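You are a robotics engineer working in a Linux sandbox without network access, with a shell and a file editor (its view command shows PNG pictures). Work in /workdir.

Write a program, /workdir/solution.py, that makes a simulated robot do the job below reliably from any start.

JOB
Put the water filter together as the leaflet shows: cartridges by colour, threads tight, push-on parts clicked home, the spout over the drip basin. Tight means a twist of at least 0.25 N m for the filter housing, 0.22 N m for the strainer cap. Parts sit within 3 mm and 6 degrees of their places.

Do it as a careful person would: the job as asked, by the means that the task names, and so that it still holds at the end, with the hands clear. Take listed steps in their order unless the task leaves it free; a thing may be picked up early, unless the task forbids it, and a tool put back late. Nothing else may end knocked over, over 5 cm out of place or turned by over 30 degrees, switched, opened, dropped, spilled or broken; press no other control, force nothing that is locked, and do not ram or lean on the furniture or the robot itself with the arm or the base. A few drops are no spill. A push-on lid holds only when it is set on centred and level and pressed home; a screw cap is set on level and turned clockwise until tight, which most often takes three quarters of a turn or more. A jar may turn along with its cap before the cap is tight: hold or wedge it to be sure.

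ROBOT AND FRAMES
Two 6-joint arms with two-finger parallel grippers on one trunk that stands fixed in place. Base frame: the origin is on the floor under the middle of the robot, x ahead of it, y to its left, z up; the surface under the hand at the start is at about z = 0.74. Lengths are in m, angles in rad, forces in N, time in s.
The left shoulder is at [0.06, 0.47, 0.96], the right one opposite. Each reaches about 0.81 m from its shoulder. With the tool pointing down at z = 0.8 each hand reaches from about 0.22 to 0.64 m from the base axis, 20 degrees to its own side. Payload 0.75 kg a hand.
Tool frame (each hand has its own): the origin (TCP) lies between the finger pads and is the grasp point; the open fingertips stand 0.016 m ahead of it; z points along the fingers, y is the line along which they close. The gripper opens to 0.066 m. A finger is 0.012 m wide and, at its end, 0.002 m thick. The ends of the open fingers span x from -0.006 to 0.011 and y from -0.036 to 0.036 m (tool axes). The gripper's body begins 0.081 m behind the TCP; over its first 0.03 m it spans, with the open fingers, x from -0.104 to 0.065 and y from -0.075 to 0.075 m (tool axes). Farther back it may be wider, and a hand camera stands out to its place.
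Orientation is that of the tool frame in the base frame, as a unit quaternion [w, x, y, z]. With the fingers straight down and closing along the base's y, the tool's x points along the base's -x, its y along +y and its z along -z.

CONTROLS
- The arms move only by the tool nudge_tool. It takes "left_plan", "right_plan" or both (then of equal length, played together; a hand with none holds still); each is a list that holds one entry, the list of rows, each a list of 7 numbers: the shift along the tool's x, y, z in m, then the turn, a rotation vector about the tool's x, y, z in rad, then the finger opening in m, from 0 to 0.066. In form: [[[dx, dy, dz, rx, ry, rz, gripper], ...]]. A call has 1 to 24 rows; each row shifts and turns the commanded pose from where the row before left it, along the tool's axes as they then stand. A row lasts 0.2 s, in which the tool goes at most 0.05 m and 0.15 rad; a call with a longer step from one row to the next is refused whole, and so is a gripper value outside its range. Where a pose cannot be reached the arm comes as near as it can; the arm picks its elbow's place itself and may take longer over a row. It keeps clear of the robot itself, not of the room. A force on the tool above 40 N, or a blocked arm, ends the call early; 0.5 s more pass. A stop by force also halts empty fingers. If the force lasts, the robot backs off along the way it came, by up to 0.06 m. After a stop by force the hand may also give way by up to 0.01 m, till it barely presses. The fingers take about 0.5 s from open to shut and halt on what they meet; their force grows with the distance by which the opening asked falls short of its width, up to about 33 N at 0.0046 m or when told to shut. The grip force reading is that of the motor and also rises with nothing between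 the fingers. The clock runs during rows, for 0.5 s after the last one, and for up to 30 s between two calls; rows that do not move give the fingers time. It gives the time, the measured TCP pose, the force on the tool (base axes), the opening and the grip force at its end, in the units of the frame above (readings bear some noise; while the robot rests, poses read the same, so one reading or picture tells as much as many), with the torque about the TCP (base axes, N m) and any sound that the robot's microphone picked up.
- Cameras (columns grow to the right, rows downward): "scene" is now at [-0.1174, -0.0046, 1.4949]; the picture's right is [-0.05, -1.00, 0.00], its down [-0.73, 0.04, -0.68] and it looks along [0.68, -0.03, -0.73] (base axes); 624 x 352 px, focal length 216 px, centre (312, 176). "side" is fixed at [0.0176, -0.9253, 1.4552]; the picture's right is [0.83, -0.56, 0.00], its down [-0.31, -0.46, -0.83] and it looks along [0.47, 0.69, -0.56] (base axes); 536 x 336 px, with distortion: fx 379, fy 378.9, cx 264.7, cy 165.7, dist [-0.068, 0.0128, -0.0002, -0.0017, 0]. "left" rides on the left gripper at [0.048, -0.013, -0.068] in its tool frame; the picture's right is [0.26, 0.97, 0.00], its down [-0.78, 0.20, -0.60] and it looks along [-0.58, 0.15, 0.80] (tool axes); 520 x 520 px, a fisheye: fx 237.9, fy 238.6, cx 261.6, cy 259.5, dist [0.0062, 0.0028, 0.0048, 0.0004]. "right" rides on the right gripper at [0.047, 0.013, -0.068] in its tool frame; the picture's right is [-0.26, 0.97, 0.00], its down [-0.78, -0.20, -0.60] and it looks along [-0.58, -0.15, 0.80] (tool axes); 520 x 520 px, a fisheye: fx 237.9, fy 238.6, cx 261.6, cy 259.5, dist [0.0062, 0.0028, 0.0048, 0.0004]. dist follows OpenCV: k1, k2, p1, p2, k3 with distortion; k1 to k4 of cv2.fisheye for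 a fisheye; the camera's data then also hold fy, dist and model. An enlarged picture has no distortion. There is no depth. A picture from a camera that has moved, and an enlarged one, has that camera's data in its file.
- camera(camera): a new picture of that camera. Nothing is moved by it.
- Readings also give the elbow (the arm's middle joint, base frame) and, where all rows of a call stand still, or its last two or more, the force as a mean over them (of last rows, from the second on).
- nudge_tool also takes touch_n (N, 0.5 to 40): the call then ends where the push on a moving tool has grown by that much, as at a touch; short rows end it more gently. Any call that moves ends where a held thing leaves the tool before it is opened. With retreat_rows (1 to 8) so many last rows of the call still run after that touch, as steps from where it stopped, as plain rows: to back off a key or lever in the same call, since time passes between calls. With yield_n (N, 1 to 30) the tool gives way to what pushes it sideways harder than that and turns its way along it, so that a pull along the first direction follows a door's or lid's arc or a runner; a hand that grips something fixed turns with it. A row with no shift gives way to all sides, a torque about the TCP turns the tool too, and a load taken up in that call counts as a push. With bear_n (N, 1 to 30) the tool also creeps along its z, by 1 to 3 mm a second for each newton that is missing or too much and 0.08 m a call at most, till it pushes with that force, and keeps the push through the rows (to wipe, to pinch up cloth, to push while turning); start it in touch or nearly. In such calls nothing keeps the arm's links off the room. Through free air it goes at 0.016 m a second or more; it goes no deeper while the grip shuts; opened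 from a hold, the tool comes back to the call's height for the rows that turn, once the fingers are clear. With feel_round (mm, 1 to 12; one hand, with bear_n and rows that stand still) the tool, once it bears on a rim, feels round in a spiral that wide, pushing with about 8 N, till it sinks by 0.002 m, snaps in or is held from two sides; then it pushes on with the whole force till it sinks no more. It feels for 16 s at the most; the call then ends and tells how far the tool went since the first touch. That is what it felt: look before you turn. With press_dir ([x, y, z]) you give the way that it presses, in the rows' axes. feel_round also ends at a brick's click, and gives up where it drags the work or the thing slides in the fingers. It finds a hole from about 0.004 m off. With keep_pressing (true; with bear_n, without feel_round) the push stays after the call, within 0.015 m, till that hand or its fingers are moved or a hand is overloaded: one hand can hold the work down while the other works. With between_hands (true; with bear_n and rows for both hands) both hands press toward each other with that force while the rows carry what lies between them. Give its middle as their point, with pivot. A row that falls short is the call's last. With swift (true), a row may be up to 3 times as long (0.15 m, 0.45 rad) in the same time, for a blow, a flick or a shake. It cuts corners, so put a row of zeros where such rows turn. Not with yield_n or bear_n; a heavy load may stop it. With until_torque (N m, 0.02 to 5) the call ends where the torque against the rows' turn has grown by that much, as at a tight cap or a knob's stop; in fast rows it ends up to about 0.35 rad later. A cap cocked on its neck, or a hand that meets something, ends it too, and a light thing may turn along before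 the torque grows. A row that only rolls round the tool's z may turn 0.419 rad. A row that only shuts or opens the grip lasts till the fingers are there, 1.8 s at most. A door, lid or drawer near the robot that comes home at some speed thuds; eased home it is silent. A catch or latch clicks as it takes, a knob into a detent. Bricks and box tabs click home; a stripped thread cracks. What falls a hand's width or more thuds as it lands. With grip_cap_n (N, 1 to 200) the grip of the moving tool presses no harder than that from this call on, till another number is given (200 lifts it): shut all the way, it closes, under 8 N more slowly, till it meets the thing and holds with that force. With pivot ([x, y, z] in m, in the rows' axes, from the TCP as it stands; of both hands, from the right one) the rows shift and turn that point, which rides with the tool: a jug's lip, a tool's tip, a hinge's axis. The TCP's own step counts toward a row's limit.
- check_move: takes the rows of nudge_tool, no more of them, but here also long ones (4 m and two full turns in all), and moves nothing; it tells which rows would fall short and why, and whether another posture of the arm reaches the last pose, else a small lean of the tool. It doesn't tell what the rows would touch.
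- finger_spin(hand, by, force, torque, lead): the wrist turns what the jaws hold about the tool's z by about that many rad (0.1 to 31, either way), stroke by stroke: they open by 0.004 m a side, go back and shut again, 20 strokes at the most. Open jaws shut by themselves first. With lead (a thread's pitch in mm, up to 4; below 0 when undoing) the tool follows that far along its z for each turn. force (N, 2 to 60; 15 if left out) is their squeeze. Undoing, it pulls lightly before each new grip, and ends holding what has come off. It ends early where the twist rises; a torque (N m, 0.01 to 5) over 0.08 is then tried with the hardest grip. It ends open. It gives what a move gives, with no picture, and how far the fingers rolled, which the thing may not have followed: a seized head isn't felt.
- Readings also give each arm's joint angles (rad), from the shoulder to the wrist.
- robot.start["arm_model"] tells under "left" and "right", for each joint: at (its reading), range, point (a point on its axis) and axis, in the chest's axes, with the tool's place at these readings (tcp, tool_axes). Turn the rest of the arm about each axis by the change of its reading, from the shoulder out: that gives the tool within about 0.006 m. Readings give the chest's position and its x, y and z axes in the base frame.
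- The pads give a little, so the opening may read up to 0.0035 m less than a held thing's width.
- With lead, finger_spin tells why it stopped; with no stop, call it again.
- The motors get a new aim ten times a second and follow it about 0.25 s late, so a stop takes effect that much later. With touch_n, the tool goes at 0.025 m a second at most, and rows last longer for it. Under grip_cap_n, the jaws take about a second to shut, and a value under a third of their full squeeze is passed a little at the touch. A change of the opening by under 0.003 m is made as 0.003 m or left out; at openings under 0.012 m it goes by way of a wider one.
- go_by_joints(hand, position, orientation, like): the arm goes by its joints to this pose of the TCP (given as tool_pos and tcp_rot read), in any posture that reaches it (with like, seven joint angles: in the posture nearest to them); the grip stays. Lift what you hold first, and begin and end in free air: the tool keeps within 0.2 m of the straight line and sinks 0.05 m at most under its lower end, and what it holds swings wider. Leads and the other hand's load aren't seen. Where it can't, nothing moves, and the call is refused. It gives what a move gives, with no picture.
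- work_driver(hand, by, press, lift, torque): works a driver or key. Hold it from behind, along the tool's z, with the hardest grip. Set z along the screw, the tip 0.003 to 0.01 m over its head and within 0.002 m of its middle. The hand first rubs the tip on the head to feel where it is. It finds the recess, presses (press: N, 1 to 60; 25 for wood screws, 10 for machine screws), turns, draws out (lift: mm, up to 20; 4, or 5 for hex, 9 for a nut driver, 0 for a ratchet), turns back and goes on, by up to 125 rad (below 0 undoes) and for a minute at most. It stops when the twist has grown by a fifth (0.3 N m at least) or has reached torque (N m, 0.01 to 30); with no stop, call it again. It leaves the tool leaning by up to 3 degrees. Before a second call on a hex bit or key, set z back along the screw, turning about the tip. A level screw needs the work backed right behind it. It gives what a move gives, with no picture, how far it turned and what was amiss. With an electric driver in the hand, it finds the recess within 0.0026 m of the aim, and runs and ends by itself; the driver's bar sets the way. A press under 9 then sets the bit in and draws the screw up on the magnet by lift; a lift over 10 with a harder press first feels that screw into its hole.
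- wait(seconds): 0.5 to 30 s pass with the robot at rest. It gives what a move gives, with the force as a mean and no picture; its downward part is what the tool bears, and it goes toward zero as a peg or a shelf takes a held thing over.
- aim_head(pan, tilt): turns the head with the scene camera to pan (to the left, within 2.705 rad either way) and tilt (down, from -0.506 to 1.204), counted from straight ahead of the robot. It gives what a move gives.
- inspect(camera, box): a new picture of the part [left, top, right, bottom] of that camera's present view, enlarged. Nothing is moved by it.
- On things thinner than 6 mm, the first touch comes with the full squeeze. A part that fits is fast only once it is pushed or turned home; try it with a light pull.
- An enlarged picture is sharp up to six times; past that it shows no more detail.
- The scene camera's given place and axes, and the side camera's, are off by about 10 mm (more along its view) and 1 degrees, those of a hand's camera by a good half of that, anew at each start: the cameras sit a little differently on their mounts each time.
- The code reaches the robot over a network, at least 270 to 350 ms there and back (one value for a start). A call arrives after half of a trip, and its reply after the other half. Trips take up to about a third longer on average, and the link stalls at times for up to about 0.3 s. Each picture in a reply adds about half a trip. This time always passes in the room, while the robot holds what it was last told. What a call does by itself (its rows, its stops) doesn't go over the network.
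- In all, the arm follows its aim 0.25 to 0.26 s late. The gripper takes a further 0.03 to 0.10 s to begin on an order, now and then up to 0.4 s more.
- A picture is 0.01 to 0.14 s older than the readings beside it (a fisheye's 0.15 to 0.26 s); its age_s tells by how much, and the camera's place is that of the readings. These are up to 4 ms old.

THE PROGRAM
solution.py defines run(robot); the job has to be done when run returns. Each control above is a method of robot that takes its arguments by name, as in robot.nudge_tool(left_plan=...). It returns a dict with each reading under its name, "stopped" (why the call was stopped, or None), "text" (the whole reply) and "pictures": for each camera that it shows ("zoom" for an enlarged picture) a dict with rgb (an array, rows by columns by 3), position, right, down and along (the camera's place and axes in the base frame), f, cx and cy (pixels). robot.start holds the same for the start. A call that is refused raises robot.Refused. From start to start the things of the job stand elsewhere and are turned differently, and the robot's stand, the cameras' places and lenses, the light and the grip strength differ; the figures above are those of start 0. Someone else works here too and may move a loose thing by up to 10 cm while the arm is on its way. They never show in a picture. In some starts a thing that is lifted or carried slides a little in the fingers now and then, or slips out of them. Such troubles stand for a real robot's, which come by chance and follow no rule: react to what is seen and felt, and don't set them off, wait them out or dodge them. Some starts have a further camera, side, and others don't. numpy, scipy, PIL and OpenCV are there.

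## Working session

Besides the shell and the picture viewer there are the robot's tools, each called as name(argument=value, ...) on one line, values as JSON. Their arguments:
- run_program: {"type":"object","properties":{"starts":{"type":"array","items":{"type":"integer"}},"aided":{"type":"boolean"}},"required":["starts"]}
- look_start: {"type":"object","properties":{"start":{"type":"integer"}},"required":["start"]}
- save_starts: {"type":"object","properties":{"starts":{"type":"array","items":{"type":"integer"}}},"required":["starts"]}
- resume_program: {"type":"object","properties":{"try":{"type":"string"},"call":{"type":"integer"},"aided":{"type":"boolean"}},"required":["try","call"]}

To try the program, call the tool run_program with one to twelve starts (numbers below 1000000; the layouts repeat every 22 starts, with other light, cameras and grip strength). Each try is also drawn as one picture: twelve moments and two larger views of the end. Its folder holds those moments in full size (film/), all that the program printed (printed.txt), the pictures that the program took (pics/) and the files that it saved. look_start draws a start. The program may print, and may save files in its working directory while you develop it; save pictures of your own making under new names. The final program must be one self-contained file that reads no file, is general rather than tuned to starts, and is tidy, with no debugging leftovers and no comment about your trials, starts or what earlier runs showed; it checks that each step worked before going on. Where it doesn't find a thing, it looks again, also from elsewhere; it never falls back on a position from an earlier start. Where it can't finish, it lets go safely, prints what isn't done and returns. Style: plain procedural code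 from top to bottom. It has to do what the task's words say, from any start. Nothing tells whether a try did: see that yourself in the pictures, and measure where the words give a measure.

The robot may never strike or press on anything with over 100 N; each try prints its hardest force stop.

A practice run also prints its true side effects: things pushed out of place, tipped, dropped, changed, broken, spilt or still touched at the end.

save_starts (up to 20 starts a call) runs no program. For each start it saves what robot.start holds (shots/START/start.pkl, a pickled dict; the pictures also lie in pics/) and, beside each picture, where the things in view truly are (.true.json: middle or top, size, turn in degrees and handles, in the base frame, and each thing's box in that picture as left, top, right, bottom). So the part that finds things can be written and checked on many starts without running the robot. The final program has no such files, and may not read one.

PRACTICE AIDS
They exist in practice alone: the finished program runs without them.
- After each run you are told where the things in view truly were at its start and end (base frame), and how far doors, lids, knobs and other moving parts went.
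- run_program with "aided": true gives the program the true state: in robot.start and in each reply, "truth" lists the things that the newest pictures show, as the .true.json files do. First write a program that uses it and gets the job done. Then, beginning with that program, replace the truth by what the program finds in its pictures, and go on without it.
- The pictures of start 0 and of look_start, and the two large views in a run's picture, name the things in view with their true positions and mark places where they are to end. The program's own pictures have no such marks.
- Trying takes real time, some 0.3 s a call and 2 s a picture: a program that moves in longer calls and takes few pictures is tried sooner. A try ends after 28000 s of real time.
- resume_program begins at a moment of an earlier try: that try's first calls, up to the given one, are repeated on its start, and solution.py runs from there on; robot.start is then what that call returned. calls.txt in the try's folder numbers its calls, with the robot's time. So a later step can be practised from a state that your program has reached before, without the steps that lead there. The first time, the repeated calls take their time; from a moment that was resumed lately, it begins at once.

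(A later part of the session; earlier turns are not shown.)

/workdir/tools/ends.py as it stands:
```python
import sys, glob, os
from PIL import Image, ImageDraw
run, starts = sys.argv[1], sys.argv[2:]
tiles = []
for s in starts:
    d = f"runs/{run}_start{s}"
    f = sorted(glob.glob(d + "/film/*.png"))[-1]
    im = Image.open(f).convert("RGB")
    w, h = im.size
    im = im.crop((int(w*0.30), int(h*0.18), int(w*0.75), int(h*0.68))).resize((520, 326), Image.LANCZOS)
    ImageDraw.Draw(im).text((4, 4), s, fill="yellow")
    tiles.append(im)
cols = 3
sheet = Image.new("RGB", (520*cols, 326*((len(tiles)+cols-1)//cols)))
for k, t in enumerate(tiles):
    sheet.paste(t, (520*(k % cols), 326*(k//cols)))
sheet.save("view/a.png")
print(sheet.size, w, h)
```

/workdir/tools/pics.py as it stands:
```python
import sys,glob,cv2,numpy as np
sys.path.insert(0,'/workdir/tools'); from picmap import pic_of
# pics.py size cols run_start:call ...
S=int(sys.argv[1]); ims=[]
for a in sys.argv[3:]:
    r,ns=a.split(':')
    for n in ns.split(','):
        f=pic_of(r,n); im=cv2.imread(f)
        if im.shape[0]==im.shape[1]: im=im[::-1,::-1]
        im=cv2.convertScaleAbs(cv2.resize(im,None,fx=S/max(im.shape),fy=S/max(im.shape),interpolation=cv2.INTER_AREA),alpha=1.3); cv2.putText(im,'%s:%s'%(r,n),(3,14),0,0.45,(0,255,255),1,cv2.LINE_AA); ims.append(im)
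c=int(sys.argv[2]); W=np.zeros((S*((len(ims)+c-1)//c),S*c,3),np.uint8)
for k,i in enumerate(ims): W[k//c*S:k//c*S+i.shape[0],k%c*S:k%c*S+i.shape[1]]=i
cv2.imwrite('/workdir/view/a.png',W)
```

run_program(starts=[250,251,252,253,254,255,256,257,258,259], aided=false)

```text
start 250: the program ran to its end; ended at 1751 s after 630 calls; force stops 0; side effects: none; picture: runs/043_start250/film.png
truly, at the start (base frame, m): seal ring middle [0.438, -0.31, 0.759], turned -114.0 degrees; sediment cartridge middle [0.574, 0.299, 0.784], turned -91.0 degrees; seal ring middle [0.406, -0.381, 0.759], turned -114.0 degrees; carbon cartridge middle [0.463, 0.459, 0.784], turned 112.0 degrees; seal ring middle [0.374, -0.452, 0.759], turned -114.0 degrees; membrane cartridge middle [0.575, 0.241, 0.784], turned 107.0 degrees; gauze strainer middle [0.336, 0.219, 0.756], turned -169.0 degrees; drip basin middle [0.556, -0.279, 0.75], turned -82.0 degrees; drip grid middle [0.755, -0.499, 0.75], turned 84.0 degrees; filter housing middle [0.667, 0.164, 0.769], turned 89.0 degrees; filter housing middle [0.653, 0.478, 0.769], turned 127.0 degrees; filter housing middle [0.557, 0.404, 0.769], turned -61.0 degrees; strainer cap middle [0.505, 0.235, 0.754], turned 78.0 degrees; inlet elbow middle [0.394, 0.331, 0.75], turned -79.0 degrees; tap knob middle [0.292, -0.059, 0.751], turned -2.0 degrees; swan-neck spout middle [0.67, -0.359, 0.835], turned 4.0 degrees
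truly, at the end (base frame, m): seal ring middle [0.562, 0.032, 0.776], turned -24.0 degrees; sediment cartridge middle [0.561, 0.118, 0.833], turned -80.0 degrees; seal ring middle [0.559, -0.052, 0.776], turned -37.0 degrees; carbon cartridge middle [0.561, 0.033, 0.833], turned 33.0 degrees; seal ring middle [0.561, 0.116, 0.776], turned -2.0 degrees; membrane cartridge middle [0.56, -0.053, 0.833], turned -179.0 degrees; gauze strainer middle [0.336, 0.219, 0.756], turned -169.0 degrees; drip basin middle [0.556, -0.279, 0.75], turned -82.0 degrees; drip grid middle [0.755, -0.499, 0.75], turned 84.0 degrees; filter housing middle [0.561, 0.117, 0.843], turned -176.0 degrees; filter housing middle [0.561, 0.032, 0.843], turned 152.0 degrees; filter housing middle [0.22, 0.075, 0.768], turned -164.0 degrees; strainer cap middle [0.505, 0.235, 0.754], turned 78.0 degrees; inlet elbow middle [0.394, 0.331, 0.75], turned -79.0 degrees; tap knob middle [0.292, -0.059, 0.751], turned -2.0 degrees; swan-neck spout middle [0.67, -0.359, 0.835], turned 4.0 degrees
Not done: housing, gauze, cap, knob, elbow, basin, grid, spout

start 251: the program ran to its end; ended at 2244 s after 1032 calls; force stops 0; side effects: none; picture: runs/043_start251/film.png
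truly, at the start (base frame, m): seal ring middle [0.36, -0.286, 0.759], turned -76.0 degrees; sediment cartridge middle [0.546, 0.216, 0.784], turned 145.0 degrees; seal ring middle [0.379, -0.362, 0.759], turned -76.0 degrees; carbon cartridge middle [0.545, 0.31, 0.784], turned 92.0 degrees; seal ring middle [0.397, -0.437, 0.759], turned -76.0 degrees; membrane cartridge middle [0.662, 0.115, 0.784], turned 101.0 degrees; gauze strainer middle [0.397, 0.172, 0.756], turned -114.0 degrees; drip basin middle [0.549, -0.318, 0.75], turned -114.0 degrees; drip grid middle [0.565, -0.457, 0.75], turned 171.0 degrees; filter housing middle [0.71, 0.332, 0.769], turned 72.0 degrees; filter housing middle [0.579, 0.546, 0.769], turned 89.0 degrees; filter housing middle [0.475, 0.419, 0.769], turned -1.0 degrees; strainer cap middle [0.395, -0.024, 0.754], turned -168.0 degrees; inlet elbow middle [0.487, 0.309, 0.75], turned -143.0 degrees; tap knob middle [0.351, -0.092, 0.751], turned 21.0 degrees; swan-neck spout middle [0.679, -0.368, 0.835], turned -10.0 degrees
truly, at the end (base frame, m): seal ring middle [0.562, -0.057, 0.776], turned -19.0 degrees; sediment cartridge middle [0.564, 0.114, 0.833], turned 136.0 degrees; seal ring middle [0.563, 0.028, 0.776], turned 164.0 degrees; carbon cartridge middle [0.563, 0.029, 0.833], turned 141.0 degrees; seal ring middle [0.564, 0.113, 0.776], turned -38.0 degrees; membrane cartridge middle [0.563, -0.056, 0.833], turned -177.0 degrees; gauze strainer middle [0.477, 0.055, 0.79], turned -122.0 degrees; drip basin middle [0.492, -0.151, 0.784], turned -90.0 degrees; drip grid middle [0.492, -0.151, 0.795], turned 89.0 degrees; filter housing middle [0.562, -0.056, 0.843], turned 74.0 degrees; filter housing middle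 [0.563, 0.029, 0.843], turned 146.0 degrees; filter housing middle [0.563, 0.114, 0.843], turned 169.0 degrees; strainer cap middle [0.477, 0.054, 0.797], turned -164.0 degrees; inlet elbow middle [0.478, 0.139, 0.792], turned -91.0 degrees; tap knob middle [0.476, -0.056, 0.785], turned 11.0 degrees; swan-neck spout middle [0.54, -0.151, 0.855], turned -90.0 degrees

start 252: the program ran to its end; ended at 2147 s after 981 calls; force stops 0; side effects: none; picture: runs/043_start252/film.png
truly, at the start (base frame, m): seal ring middle [0.386, -0.369, 0.759], turned -117.0 degrees; sediment cartridge middle [0.5, 0.208, 0.784], turned -52.0 degrees; seal ring middle [0.351, -0.438, 0.759], turned -117.0 degrees; carbon cartridge middle [0.373, 0.284, 0.784], turned -43.0 degrees; seal ring middle [0.316, -0.508, 0.759], turned -117.0 degrees; membrane cartridge middle [0.604, 0.13, 0.784], turned -4.0 degrees; gauze strainer middle [0.447, 0.123, 0.756], turned 38.0 degrees; drip basin middle [0.721, -0.565, 0.75], turned 147.0 degrees; drip grid middle [0.534, -0.395, 0.75], turned 26.0 degrees; filter housing middle [0.389, 0.396, 0.769], turned 110.0 degrees; filter housing middle [0.633, 0.243, 0.769], turned 13.0 degrees; filter housing middle [0.718, 0.383, 0.769], turned 13.0 degrees; strainer cap middle [0.541, 0.353, 0.754], turned -72.0 degrees; inlet elbow middle [0.376, 0.196, 0.75], turned 71.0 degrees; tap knob middle [0.571, -0.629, 0.751], turned 37.0 degrees; swan-neck spout middle [0.663, -0.44, 0.835], turned -13.0 degrees
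truly, at the end (base frame, m): seal ring middle [0.563, 0.016, 0.776], turned -50.0 degrees; sediment cartridge middle [0.562, 0.016, 0.833], turned 9.0 degrees; seal ring middle [0.562, -0.069, 0.776], turned -17.0 degrees; carbon cartridge middle [0.561, -0.07, 0.833], turned -93.0 degrees; seal ring middle [0.562, -0.155, 0.776], turned 158.0 degrees; membrane cartridge middle [0.561, -0.154, 0.833], turned -64.0 degrees; gauze strainer middle [0.475, -0.045, 0.79], turned 70.0 degrees; drip basin middle [0.491, -0.25, 0.784], turned 90.0 degrees; drip grid middle [0.492, -0.251, 0.795], turned 0.0 degrees; filter housing middle [0.562, 0.015, 0.843], turned 122.0 degrees; filter housing middle [0.561, -0.07, 0.843], turned -144.0 degrees; filter housing middle [0.561, -0.155, 0.843], turned -126.0 degrees; strainer cap middle [0.476, -0.044, 0.797], turned -80.0 degrees; inlet elbow middle [0.476, 0.041, 0.792], turned -92.0 degrees; tap knob middle [0.475, -0.154, 0.785], turned 107.0 degrees; swan-neck spout middle [0.539, -0.25, 0.855], turned -90.0 degrees

start 253: the program ran to its end; ended at 2161 s after 1042 calls; force stops 0; side effects: none; picture: runs/043_start253/film.png
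truly, at the start (base frame, m): seal ring middle [0.369, -0.173, 0.759], turned -86.0 degrees; sediment cartridge middle [0.568, 0.286, 0.784], turned -160.0 degrees; seal ring middle [0.375, -0.251, 0.759], turned -86.0 degrees; carbon cartridge middle [0.404, 0.373, 0.784], turned -114.0 degrees; seal ring middle [0.38, -0.329, 0.759], turned -86.0 degrees; membrane cartridge middle [0.629, 0.233, 0.784], turned -89.0 degrees; gauze strainer middle [0.515, 0.352, 0.756], turned 55.0 degrees; drip basin middle [0.498, -0.354, 0.75], turned -89.0 degrees; drip grid middle [0.484, -0.267, 0.75], turned -52.0 degrees; filter housing middle [0.304, 0.267, 0.769], turned 177.0 degrees; filter housing middle [0.734, 0.312, 0.769], turned -141.0 degrees; filter housing middle [0.46, 0.257, 0.769], turned 141.0 degrees; strainer cap middle [0.368, -0.066, 0.754], turned 122.0 degrees; inlet elbow middle [0.645, 0.416, 0.75], turned -41.0 degrees; tap knob middle [0.517, -0.528, 0.751], turned 1.0 degrees; swan-neck spout middle [0.687, -0.239, 0.835], turned -6.0 degrees
truly, at the end (base frame, m): seal ring middle [0.561, -0.057, 0.776], turned -40.0 degrees; sediment cartridge middle [0.562, 0.114, 0.833], turned -171.0 degrees; seal ring middle [0.562, 0.028, 0.776], turned 156.0 degrees; carbon cartridge middle [0.562, 0.029, 0.833], turned -76.0 degrees; seal ring middle [0.564, 0.113, 0.776], turned 0.0 degrees; membrane cartridge middle [0.562, -0.056, 0.833], turned -70.0 degrees; gauze strainer middle [0.477, 0.054, 0.79], turned 14.0 degrees; drip basin middle [0.492, -0.151, 0.784], turned -90.0 degrees; drip grid middle [0.493, -0.15, 0.795], turned -90.0 degrees; filter housing middle [0.562, -0.056, 0.843], turned -103.0 degrees; filter housing middle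 [0.563, 0.029, 0.843], turned 143.0 degrees; filter housing middle [0.563, 0.114, 0.843], turned 134.0 degrees; strainer cap middle [0.477, 0.054, 0.797], turned 135.0 degrees; inlet elbow middle [0.477, 0.139, 0.792], turned -92.0 degrees; tap knob middle [0.476, -0.056, 0.785], turned 11.0 degrees; swan-neck spout middle [0.54, -0.15, 0.855], turned -92.0 degrees

start 254: the program ran to its end; ended at 2095 s after 1014 calls; force stops 0; side effects: none; picture: runs/043_start254/film.png
truly, at the start (base frame, m): seal ring middle [0.384, -0.27, 0.759], turned -119.0 degrees; sediment cartridge middle [0.675, 0.343, 0.784], turned -99.0 degrees; seal ring middle [0.346, -0.338, 0.759], turned -119.0 degrees; carbon cartridge middle [0.756, 0.307, 0.784], turned -161.0 degrees; seal ring middle [0.308, -0.406, 0.759], turned -119.0 degrees; membrane cartridge middle [0.587, 0.218, 0.784], turned -103.0 degrees; gauze strainer middle [0.399, 0.244, 0.756], turned 22.0 degrees; drip basin middle [0.618, -0.373, 0.75], turned -123.0 degrees; drip grid middle [0.736, -0.467, 0.75], turned 85.0 degrees; filter housing middle [0.607, 0.318, 0.769], turned 88.0 degrees; filter housing middle [0.342, 0.383, 0.769], turned -143.0 degrees; filter housing middle [0.647, 0.473, 0.769], turned 130.0 degrees; strainer cap middle [0.504, 0.255, 0.754], turned 177.0 degrees; inlet elbow middle [0.51, 0.382, 0.75], turned -40.0 degrees; tap knob middle [0.384, -0.132, 0.751], turned 100.0 degrees; swan-neck spout middle [0.751, -0.314, 0.835], turned -23.0 degrees
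truly, at the end (base frame, m): seal ring middle [0.562, 0.03, 0.776], turned 160.0 degrees; sediment cartridge middle [0.561, 0.116, 0.833], turned -118.0 degrees; seal ring middle [0.561, 0.115, 0.776], turned -45.0 degrees; carbon cartridge middle [0.561, 0.031, 0.833], turned -159.0 degrees; seal ring middle [0.561, -0.055, 0.776], turned -17.0 degrees; membrane cartridge middle [0.561, -0.054, 0.833], turned -54.0 degrees; gauze strainer middle [0.476, 0.055, 0.79], turned 61.0 degrees; drip basin middle [0.492, -0.149, 0.784], turned 180.0 degrees; drip grid middle [0.492, -0.149, 0.795], turned 180.0 degrees; filter housing middle [0.561, 0.115, 0.843], turned 111.0 degrees; filter housing middle [0.561, -0.055, 0.843], turned 163.0 degrees; filter housing middle [0.561, 0.03, 0.843], turned 124.0 degrees; strainer cap middle [0.475, 0.055, 0.797], turned 140.0 degrees; inlet elbow middle [0.475, 0.14, 0.792], turned -90.0 degrees; tap knob middle [0.475, -0.055, 0.785], turned 75.0 degrees; swan-neck spout middle [0.539, -0.149, 0.855], turned -91.0 degrees

start 255: the program ran to its end; ended at 2296 s after 1082 calls; force stops 0; side effects: none; picture: runs/043_start255/film.png
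truly, at the start (base frame, m): seal ring middle [0.475, -0.327, 0.759], turned -90.0 degrees; sediment cartridge middle [0.556, 0.224, 0.784], turned 128.0 degrees; seal ring middle [0.475, -0.405, 0.759], turned -90.0 degrees; carbon cartridge middle [0.568, 0.348, 0.784], turned -41.0 degrees; seal ring middle [0.475, -0.483, 0.759], turned -90.0 degrees; membrane cartridge middle [0.676, 0.04, 0.784], turned -177.0 degrees; gauze strainer middle [0.506, 0.319, 0.756], turned -42.0 degrees; drip basin middle [0.626, -0.553, 0.75], turned 101.0 degrees; drip grid middle [0.289, -0.434, 0.75], turned -113.0 degrees; filter housing middle [0.435, 0.279, 0.769], turned 101.0 degrees; filter housing middle [0.716, 0.185, 0.805], turned -50.0 degrees; filter housing middle [0.679, 0.427, 0.769], turned 142.0 degrees; strainer cap middle [0.483, 0.423, 0.754], turned -136.0 degrees; inlet elbow middle [0.667, 0.323, 0.75], turned 117.0 degrees; tap knob middle [0.327, -0.077, 0.751], turned -28.0 degrees; swan-neck spout middle [0.661, -0.269, 0.835], turned -4.0 degrees
truly, at the end (base frame, m): seal ring middle [0.568, 0.067, 0.776], turned 15.0 degrees; sediment cartridge middle [0.568, 0.068, 0.833], turned 117.0 degrees; seal ring middle [0.566, -0.017, 0.776], turned -20.0 degrees; carbon cartridge middle [0.566, -0.016, 0.833], turned 39.0 degrees; seal ring middle [0.564, -0.101, 0.776], turned -84.0 degrees; membrane cartridge middle [0.563, -0.101, 0.833], turned 55.0 degrees; gauze strainer middle [0.48, 0.01, 0.79], turned -64.0 degrees; drip basin middle [0.492, -0.194, 0.784], turned 88.0 degrees; drip grid middle [0.493, -0.193, 0.795], turned 178.0 degrees; filter housing middle [0.568, 0.068, 0.843], turned 155.0 degrees; filter housing middle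 [0.566, -0.017, 0.843], turned -68.0 degrees; filter housing middle [0.564, -0.102, 0.843], turned -123.0 degrees; strainer cap middle [0.481, 0.011, 0.797], turned 135.0 degrees; inlet elbow middle [0.483, 0.096, 0.792], turned -91.0 degrees; tap knob middle [0.478, -0.099, 0.785], turned -9.0 degrees; swan-neck spout middle [0.539, -0.196, 0.855], turned -92.0 degrees

start 256: the program ran to its end; ended at 2180 s after 985 calls; force stops 0; side effects: none; picture: runs/043_start256/film.png
truly, at the start (base frame, m): seal ring middle [0.39, -0.217, 0.759], turned -115.0 degrees; sediment cartridge middle [0.492, 0.43, 0.784], turned -74.0 degrees; seal ring middle [0.357, -0.287, 0.759], turned -115.0 degrees; carbon cartridge middle [0.628, 0.452, 0.784], turned -82.0 degrees; seal ring middle [0.323, -0.358, 0.759], turned -115.0 degrees; membrane cartridge middle [0.545, 0.299, 0.784], turned -121.0 degrees; gauze strainer middle [0.623, 0.373, 0.756], turned -11.0 degrees; drip basin middle [0.562, -0.334, 0.75], turned 84.0 degrees; drip grid middle [0.51, -0.414, 0.75], turned 106.0 degrees; filter housing middle [0.383, 0.424, 0.769], turned -139.0 degrees; filter housing middle [0.537, 0.553, 0.769], turned -97.0 degrees; filter housing middle [0.72, 0.423, 0.769], turned -63.0 degrees; strainer cap middle [0.402, 0.046, 0.754], turned 112.0 degrees; inlet elbow middle [0.302, 0.061, 0.75], turned -177.0 degrees; tap knob middle [0.747, -0.258, 0.751], turned 45.0 degrees; swan-neck spout middle [0.67, -0.278, 0.835], turned 0.0 degrees
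truly, at the end (base frame, m): seal ring middle [0.561, -0.001, 0.776], turned 163.0 degrees; sediment cartridge middle [0.559, 0.169, 0.833], turned -108.0 degrees; seal ring middle [0.559, 0.082, 0.776], turned -51.0 degrees; carbon cartridge middle [0.56, 0.083, 0.833], turned -119.0 degrees; seal ring middle [0.559, 0.167, 0.776], turned -88.0 degrees; membrane cartridge middle [0.561, -0.002, 0.833], turned -94.0 degrees; gauze strainer middle [0.473, 0.107, 0.79], turned -31.0 degrees; drip basin middle [0.493, -0.098, 0.784], turned 91.0 degrees; drip grid middle [0.494, -0.098, 0.795], turned 91.0 degrees; filter housing middle [0.558, 0.168, 0.843], turned -145.0 degrees; filter housing middle [0.559, 0.083, 0.843], turned 162.0 degrees; filter housing middle [0.561, -0.002, 0.843], turned -154.0 degrees; strainer cap middle [0.473, 0.107, 0.797], turned 101.0 degrees; inlet elbow middle [0.472, 0.192, 0.792], turned -89.0 degrees; tap knob middle [0.475, -0.003, 0.785], turned 114.0 degrees; swan-neck spout middle [0.54, -0.099, 0.855], turned -86.0 degrees

start 257: the program ran to its end; ended at 1859 s after 844 calls; force stops 0; side effects: none; picture: runs/043_start257/film.png
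truly, at the start (base frame, m): seal ring middle [0.487, -0.3, 0.759], turned -92.0 degrees; sediment cartridge middle [0.583, 0.228, 0.784], turned 94.0 degrees; seal ring middle [0.485, -0.378, 0.759], turned -92.0 degrees; carbon cartridge middle [0.454, 0.296, 0.784], turned 167.0 degrees; seal ring middle [0.482, -0.456, 0.759], turned -92.0 degrees; membrane cartridge middle [0.374, 0.208, 0.784], turned -105.0 degrees; gauze strainer middle [0.705, 0.298, 0.756], turned 84.0 degrees; drip basin middle [0.582, -0.31, 0.75], turned -94.0 degrees; drip grid middle [0.367, -0.461, 0.75], turned 42.0 degrees; filter housing middle [0.665, 0.147, 0.769], turned 86.0 degrees; filter housing middle [0.519, 0.482, 0.769], turned 171.0 degrees; filter housing middle [0.812, 0.384, 0.769], turned -176.0 degrees; strainer cap middle [0.586, 0.402, 0.754], turned 48.0 degrees; inlet elbow middle [0.414, 0.42, 0.75], turned 161.0 degrees; tap knob middle [0.66, -0.419, 0.751], turned -115.0 degrees; swan-neck spout middle [0.667, -0.314, 0.835], turned 2.0 degrees
truly, at the end (base frame, m): seal ring middle [0.559, 0.033, 0.776], turned -20.0 degrees; sediment cartridge middle [0.558, 0.117, 0.833], turned 86.0 degrees; seal ring middle [0.559, -0.053, 0.776], turned -17.0 degrees; carbon cartridge middle [0.559, 0.032, 0.833], turned 109.0 degrees; seal ring middle [0.558, 0.116, 0.776], turned -35.0 degrees; membrane cartridge middle [0.56, -0.053, 0.833], turned -4.0 degrees; gauze strainer middle [0.472, 0.056, 0.79], turned 67.0 degrees; drip basin middle [0.491, -0.148, 0.784], turned -90.0 degrees; drip grid middle [0.492, -0.148, 0.795], turned 90.0 degrees; filter housing middle [0.559, -0.053, 0.843], turned 166.0 degrees; filter housing middle [0.558, 0.117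, 0.843], turned 155.0 degrees; filter housing middle [0.559, 0.032, 0.843], turned 175.0 degrees; strainer cap middle [0.472, 0.056, 0.797], turned 5.0 degrees; inlet elbow middle [0.472, 0.141, 0.792], turned -89.0 degrees; tap knob middle [0.473, -0.054, 0.785], turned -84.0 degrees; swan-neck spout middle [0.538, -0.148, 0.855], turned -90.0 degrees

start 258: the program ran to its end; ended at 1948 s after 908 calls; force stops 0; side effects: none; picture: runs/043_start258/film.png
truly, at the start (base frame, m): seal ring middle [0.475, -0.377, 0.759], turned -90.0 degrees; sediment cartridge middle [0.304, 0.051, 0.784], turned 172.0 degrees; seal ring middle [0.475, -0.455, 0.759], turned -90.0 degrees; carbon cartridge middle [0.318, 0.16, 0.784], turned -46.0 degrees; seal ring middle [0.475, -0.533, 0.759], turned -90.0 degrees; membrane cartridge middle [0.501, 0.145, 0.784], turned -13.0 degrees; gauze strainer middle [0.416, 0.098, 0.756], turned 52.0 degrees; drip basin middle [0.62, -0.46, 0.75], turned 88.0 degrees; drip grid middle [0.682, -0.591, 0.75], turned 69.0 degrees; filter housing middle [0.607, 0.119, 0.769], turned -14.0 degrees; filter housing middle [0.778, 0.293, 0.769], turned -35.0 degrees; filter housing middle [0.527, 0.382, 0.769], turned 80.0 degrees; strainer cap middle [0.351, 0.266, 0.754], turned -82.0 degrees; inlet elbow middle [0.537, 0.271, 0.75], turned -27.0 degrees; tap knob middle [0.401, -0.389, 0.751], turned 11.0 degrees; swan-neck spout middle [0.752, -0.387, 0.835], turned 9.0 degrees
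truly, at the end (base frame, m): seal ring middle [0.565, 0.018, 0.776], turned -8.0 degrees; sediment cartridge middle [0.563, 0.018, 0.833], turned -98.0 degrees; seal ring middle [0.563, -0.152, 0.776], turned -50.0 degrees; carbon cartridge middle [0.562, -0.067, 0.833], turned -74.0 degrees; seal ring middle [0.563, -0.068, 0.776], turned -83.0 degrees; membrane cartridge middle [0.561, -0.152, 0.833], turned -84.0 degrees; gauze strainer middle [0.478, -0.041, 0.79], turned 22.0 degrees; drip basin middle [0.492, -0.246, 0.784], turned 90.0 degrees; drip grid middle [0.493, -0.246, 0.795], turned 89.0 degrees; filter housing middle [0.564, 0.018, 0.843], turned 136.0 degrees; filter housing middle [0.562, -0.152, 0.843], turned 160.0 degrees; filter housing middle [0.563, -0.067, 0.843], turned -23.0 degrees; strainer cap middle [0.477, -0.041, 0.797], turned -26.0 degrees; inlet elbow middle [0.478, 0.044, 0.792], turned -90.0 degrees; tap knob middle [0.476, -0.151, 0.785], turned -9.0 degrees; swan-neck spout middle [0.54, -0.246, 0.855], turned -91.0 degrees

start 259: the program ran to its end; ended at 2125 s after 938 calls; force stops 0; side effects: none; picture: runs/043_start259/film.png
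truly, at the start (base frame, m): seal ring middle [0.479, -0.291, 0.759], turned -89.0 degrees; sediment cartridge middle [0.687, 0.262, 0.784], turned 86.0 degrees; seal ring middle [0.48, -0.369, 0.759], turned -89.0 degrees; carbon cartridge middle [0.297, 0.336, 0.784], turned 41.0 degrees; seal ring middle [0.481, -0.447, 0.759], turned -89.0 degrees; membrane cartridge middle [0.455, 0.232, 0.784], turned -75.0 degrees; gauze strainer middle [0.654, 0.405, 0.756], turned 150.0 degrees; drip basin middle [0.584, -0.283, 0.75], turned -74.0 degrees; drip grid middle [0.363, -0.215, 0.75], turned 45.0 degrees; filter housing middle [0.606, 0.235, 0.769], turned -74.0 degrees; filter housing middle [0.751, 0.396, 0.769], turned -15.0 degrees; filter housing middle [0.309, 0.137, 0.769], turned 108.0 degrees; strainer cap middle [0.503, 0.436, 0.754], turned -107.0 degrees; inlet elbow middle [0.524, 0.504, 0.75], turned -110.0 degrees; tap knob middle [0.594, -0.532, 0.751], turned -103.0 degrees; swan-neck spout middle [0.696, -0.367, 0.835], turned -12.0 degrees
truly, at the end (base frame, m): seal ring middle [0.559, 0.032, 0.776], turned -8.0 degrees; sediment cartridge middle [0.559, 0.118, 0.833], turned 77.0 degrees; seal ring middle [0.562, -0.052, 0.776], turned -18.0 degrees; carbon cartridge middle [0.56, 0.032, 0.833], turned 101.0 degrees; seal ring middle [0.558, 0.117, 0.776], turned -101.0 degrees; membrane cartridge middle [0.561, -0.052, 0.833], turned -135.0 degrees; gauze strainer middle [0.473, 0.055, 0.79], turned 110.0 degrees; drip basin middle [0.492, -0.149, 0.784], turned -89.0 degrees; drip grid middle [0.492, -0.149, 0.795], turned -1.0 degrees; filter housing middle [0.558, 0.117, 0.843], turned 173.0 degrees; filter housing middle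 [0.56, -0.053, 0.843], turned -145.0 degrees; filter housing middle [0.559, 0.032, 0.843], turned 136.0 degrees; strainer cap middle [0.473, 0.056, 0.797], turned -121.0 degrees; inlet elbow middle [0.472, 0.141, 0.792], turned -89.0 degrees; tap knob middle [0.474, -0.054, 0.785], turned -42.0 degrees; swan-neck spout middle [0.54, -0.148, 0.855], turned -89.0 degrees
```

```bash
cd /workdir; md5sum solution.py solution_043.py.bak; for s in 250 251 252 253 254 255 256 257 258 259; do echo -n "$s[$(cat runs/043_start$s/printed.txt | tr '\n' ' ')] "; done; echo; python3 tools/ends.py 043 250 251 252 253 254 255 256 257 258 259; python3 - <<'E'
L=[l.split() for l in open('/workdir/runs/043_start250/calls.txt')]
out=[]
for l in L[380:]:
    k=l[-1]
    if k in('camera','inspect'): out.append('%s:%s'%(l[0],k[0]))
    elif k!='nudge_tool': out.append('[%s %s %ss]'%(l[0],k[:2],l[1]))
print(' '.join(out))
E
```

```text
adeb953cd7f6823d1735e5aa94e6f2d4  solution.py
adeb953cd7f6823d1735e5aa94e6f2d4  solution_043.py.bak
250[Not done: housing, gauze, cap, knob, elbow, basin, grid, spout ] 251[] 252[] 253[] 254[] 255[] 256[] 257[] 258[] 259[] 
(1560, 1304) 640 400
383:c 388:c [392 go 937.3s] 394:c [398 go 946.3s] 402:c 403:i 406:c 407:i 417:c 418:i 421:c 422:i 428:c 429:i 431:c 440:c 445:c 450:c 455:c 460:c 465:c 470:c [474 go 1140.4s] 476:c [480 go 1151.8s] 484:c 485:i 488:c 489:i 496:c [508 go 1221.3s] 510:c 511:i [517 go 1241.0s] [520 go 1249.6s] 521:i 522:i 523:i 524:i 525:i 526:i 528:c [530 go 1288.6s] 532:c [534 go 1313.1s] 536:c 538:c [540 go 1347.6s] 542:c [544 go 1370.6s] 546:c 548:c [550 go 1400.5s] 551:i 552:i 553:i 554:i 555:i 556:i 558:c [560 go 1435.8s] 561:i 562:i 563:i 564:i 565:i 566:i 568:c [570 go 1472.2s] 571:i 572:i 573:i 574:i 575:i 576:i [578 go 1493.0s] 579:c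 581:c [583 go 1522.1s] 584:i 585:i 586:i 587:i 588:i 589:i [591 go 1543.0s] 592:c [594 go 1558.8s] 596:c [598 go 1580.6s] 600:c 602:c [604 go 1610.7s] 606:c [608 go 1633.5s] 610:c 612:c [614 go 1667.6s] 616:c 618:c [620 go 1703.7s] 622:c [624 go 1721.8s] 626:c 628:c [630 go 1750.9s]
```

View /workdir/view/a.png

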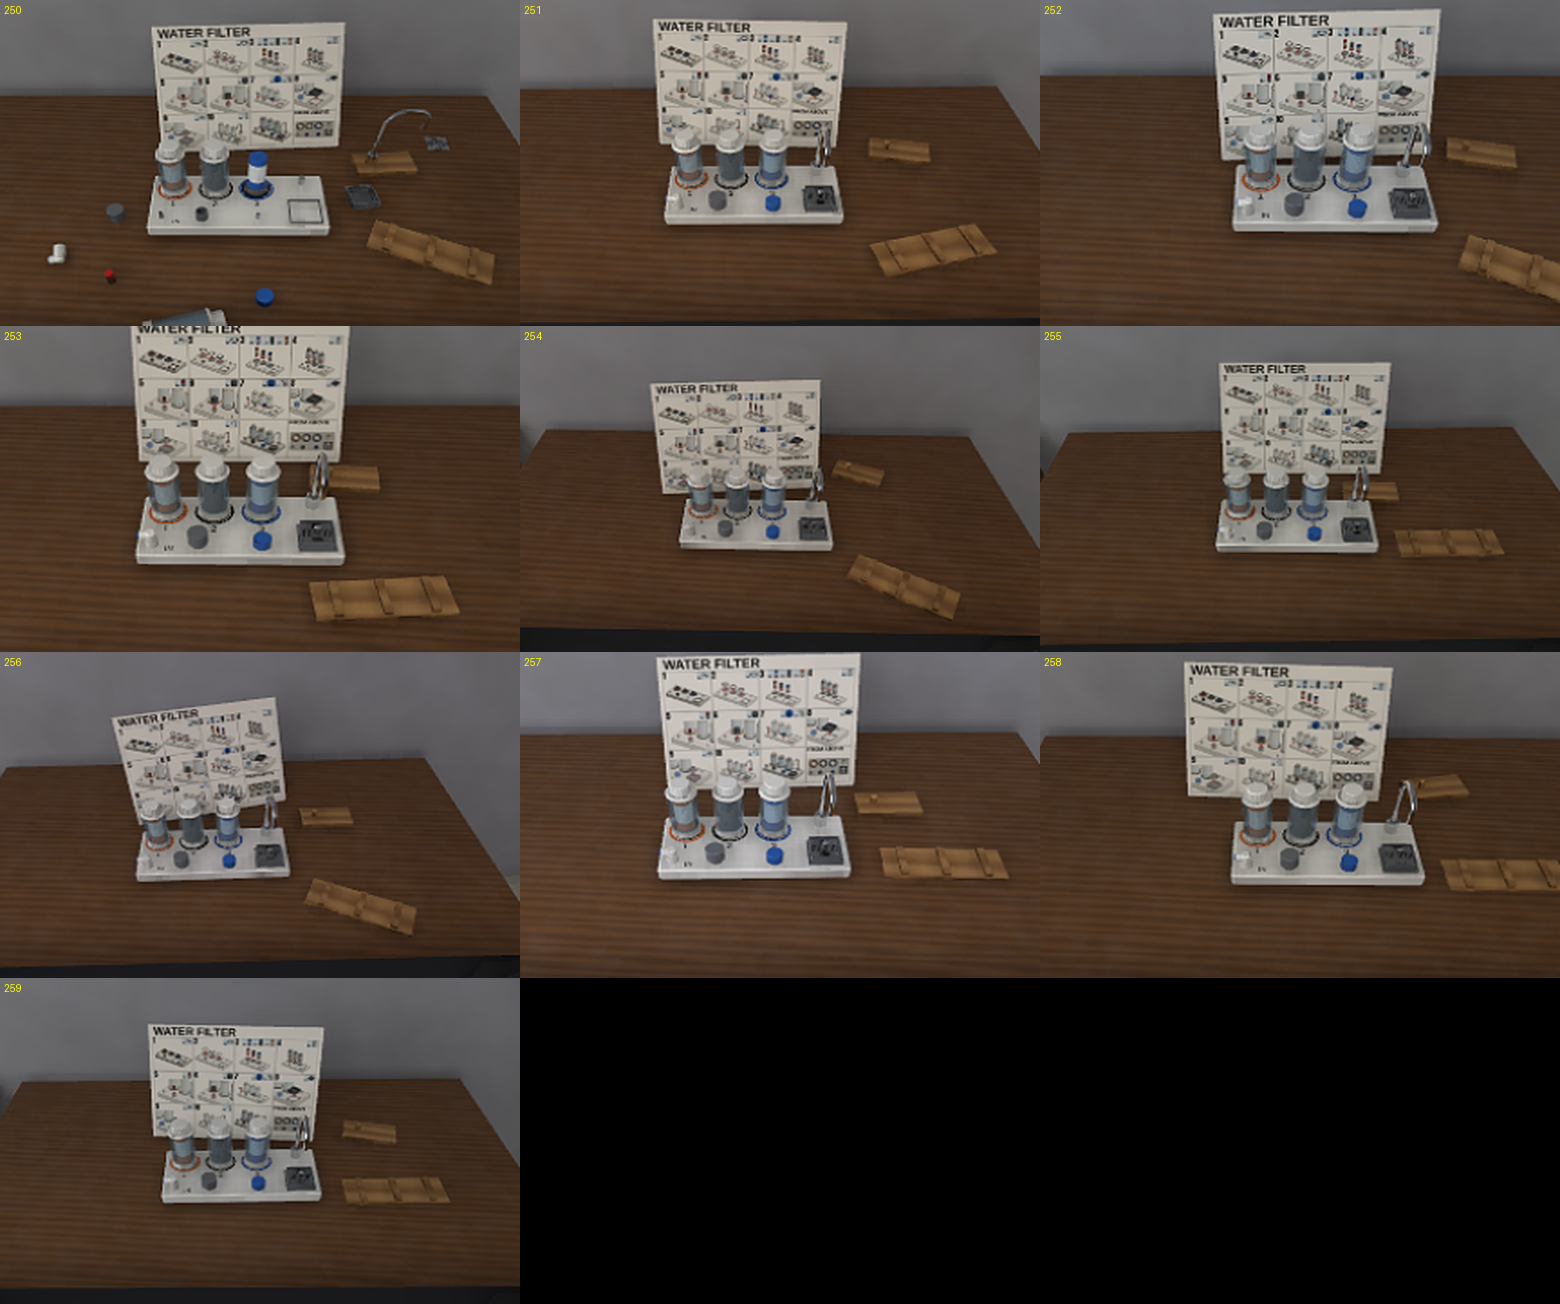

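View /workdir/runs/043_start250/film.png

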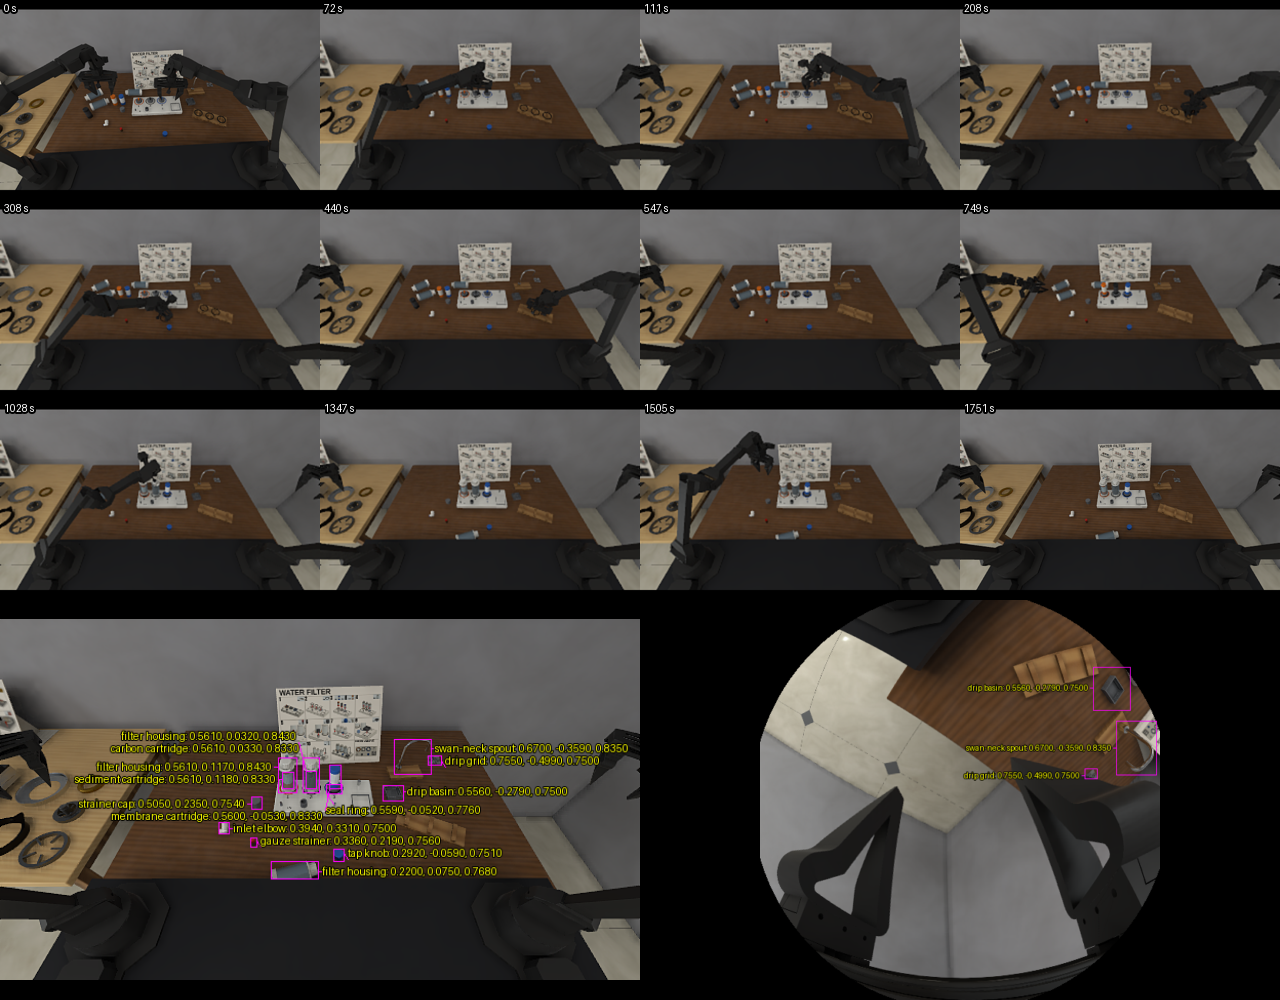

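```bash
cd /workdir && python3 tools/pics.py 390 4 043_250:484,488,496,510,511,524,525,528,532,536,538,542; sed -n 494,521p runs/043_start250/calls.txt | tr '\n' ';'; grep -n "TRUNK\b" src/c_things.py src/g_plan.py | head; grep -n "^TABLE" src/*.py; sed -n '/^def put_down/,/^def /p;/^def lose/,/^def /p;/^def still_held/,/^def /p' src/*.py
```

```text
494 1194.3 s nudge_tool;495 1195.4 s nudge_tool;496 1195.8 s camera;497 1198.5 s nudge_tool;498 1200.1 s nudge_tool;499 1201.8 s nudge_tool;500 1203.5 s nudge_tool;501 1205.2 s nudge_tool;502 1206.8 s nudge_tool;503 1208.2 s nudge_tool;504 1209.6 s nudge_tool;505 1211.1 s nudge_tool;506 1213.1 s nudge_tool;507 1220.0 s nudge_tool;508 1221.3 s go_by_joints;509 1227.3 s nudge_tool;510 1227.7 s camera;511 1228.6 s inspect;512 1230.3 s nudge_tool;513 1232.5 s nudge_tool;514 1234.0 s nudge_tool;515 1236.3 s nudge_tool;516 1239.9 s nudge_tool;517 1241.0 s go_by_joints;518 1242.7 s nudge_tool;519 1248.5 s nudge_tool;520 1249.6 s go_by_joints;521 1250.0 s inspect;src/c_things.py:12:TRUNK = [box(0.1, 0.7, 0.5, 0.89, "unknown", (0.08, 0))]
src/g_plan.py:62:    return TRUNK + moved(ROOM["base"], BASE) + [solid for part in parts for solid in shape_of(part)]
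src/c_things.py:9:TABLE_TOP = 0.74
src/c_things.py:11:TABLE = [box(0.4, 0.85, 0.70, TABLE_TOP - 0.002, "table", (0.6, 0))]
def lose(part, T):
    """Notes that a part has to be looked for again, since it couldn't be seen or got at where it was thought to be."""
    part.update(T=None, last=part["T"], level=False, missed=part["missed"] + [T])


def locate(robot, hand, part):
def still_held(robot, hand):
    """Whether the fingers hold the part where they should, as their opening shows. If not they open, and it counts as lost."""
    arm = ARMS[hand]
    if arm["holds"] is not None and (arm["slipped"] or not 0.36 * arm["width"] < arm["gap"] < arm["width"] + 0.007):
        T, part = held_pose(hand), arm["holds"]
        part.update(T=None, last=shifted(on_table(part["kind"], T[:3, :3]), T[:3, 3] * [1, 1, 0]), level=False, on=False)
        arm["holds"] = None
        set_opening(robot, hand, WIDE_OPEN, grip_cap_n=200)
    return arm["holds"] is not None


def take(robot, hand, part, at, width):
def put_down(robot, hand, place=None):
    """Sets the held part down: at this place or, if it has slid so that this won't do, at any free one or where it was taken."""
    arm = ARMS[hand]
    part, T = arm["holds"], None
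    for _ in range(3):
        T = None if place is None else carry(robot, hand, [(place, 0)], LIFT)
        for lying in (False, True):
            if T is None and still_held(robot, hand):
                T = carry(robot, hand, [(free, 0) for free in resting_places(part["kind"], lying, surroundings())], LIFT)
        before, place = arm["grip"], T
        if T is None:
            break
        see_grip(hand, [look(robot, hand)])
        if (abs(difference(arm["grip"], before)) < np.repeat([0.006, 3 * DEG], 3)).all():
            break
    if T is None and still_held(robot, hand):
        T = arm["taken_at"] @ arm["grip"]
        travel(robot, hand, angles_for(hand, shifted(arm["taken_at"], LIFT * UP)))
    if still_held(robot, hand):
        touch_down(robot, hand, T)
    if still_held(robot, hand):
        let_go(robot, hand)
        part.update(T=shifted(T, (part["T"] - T)[:3, 3] * [1, 1, 0]), level=True)
# ---------------------------------------------------------------- getting at parts that can't be gripped where they are

DRAWING_FORCE = 5


def least_cost(part, solids):
```

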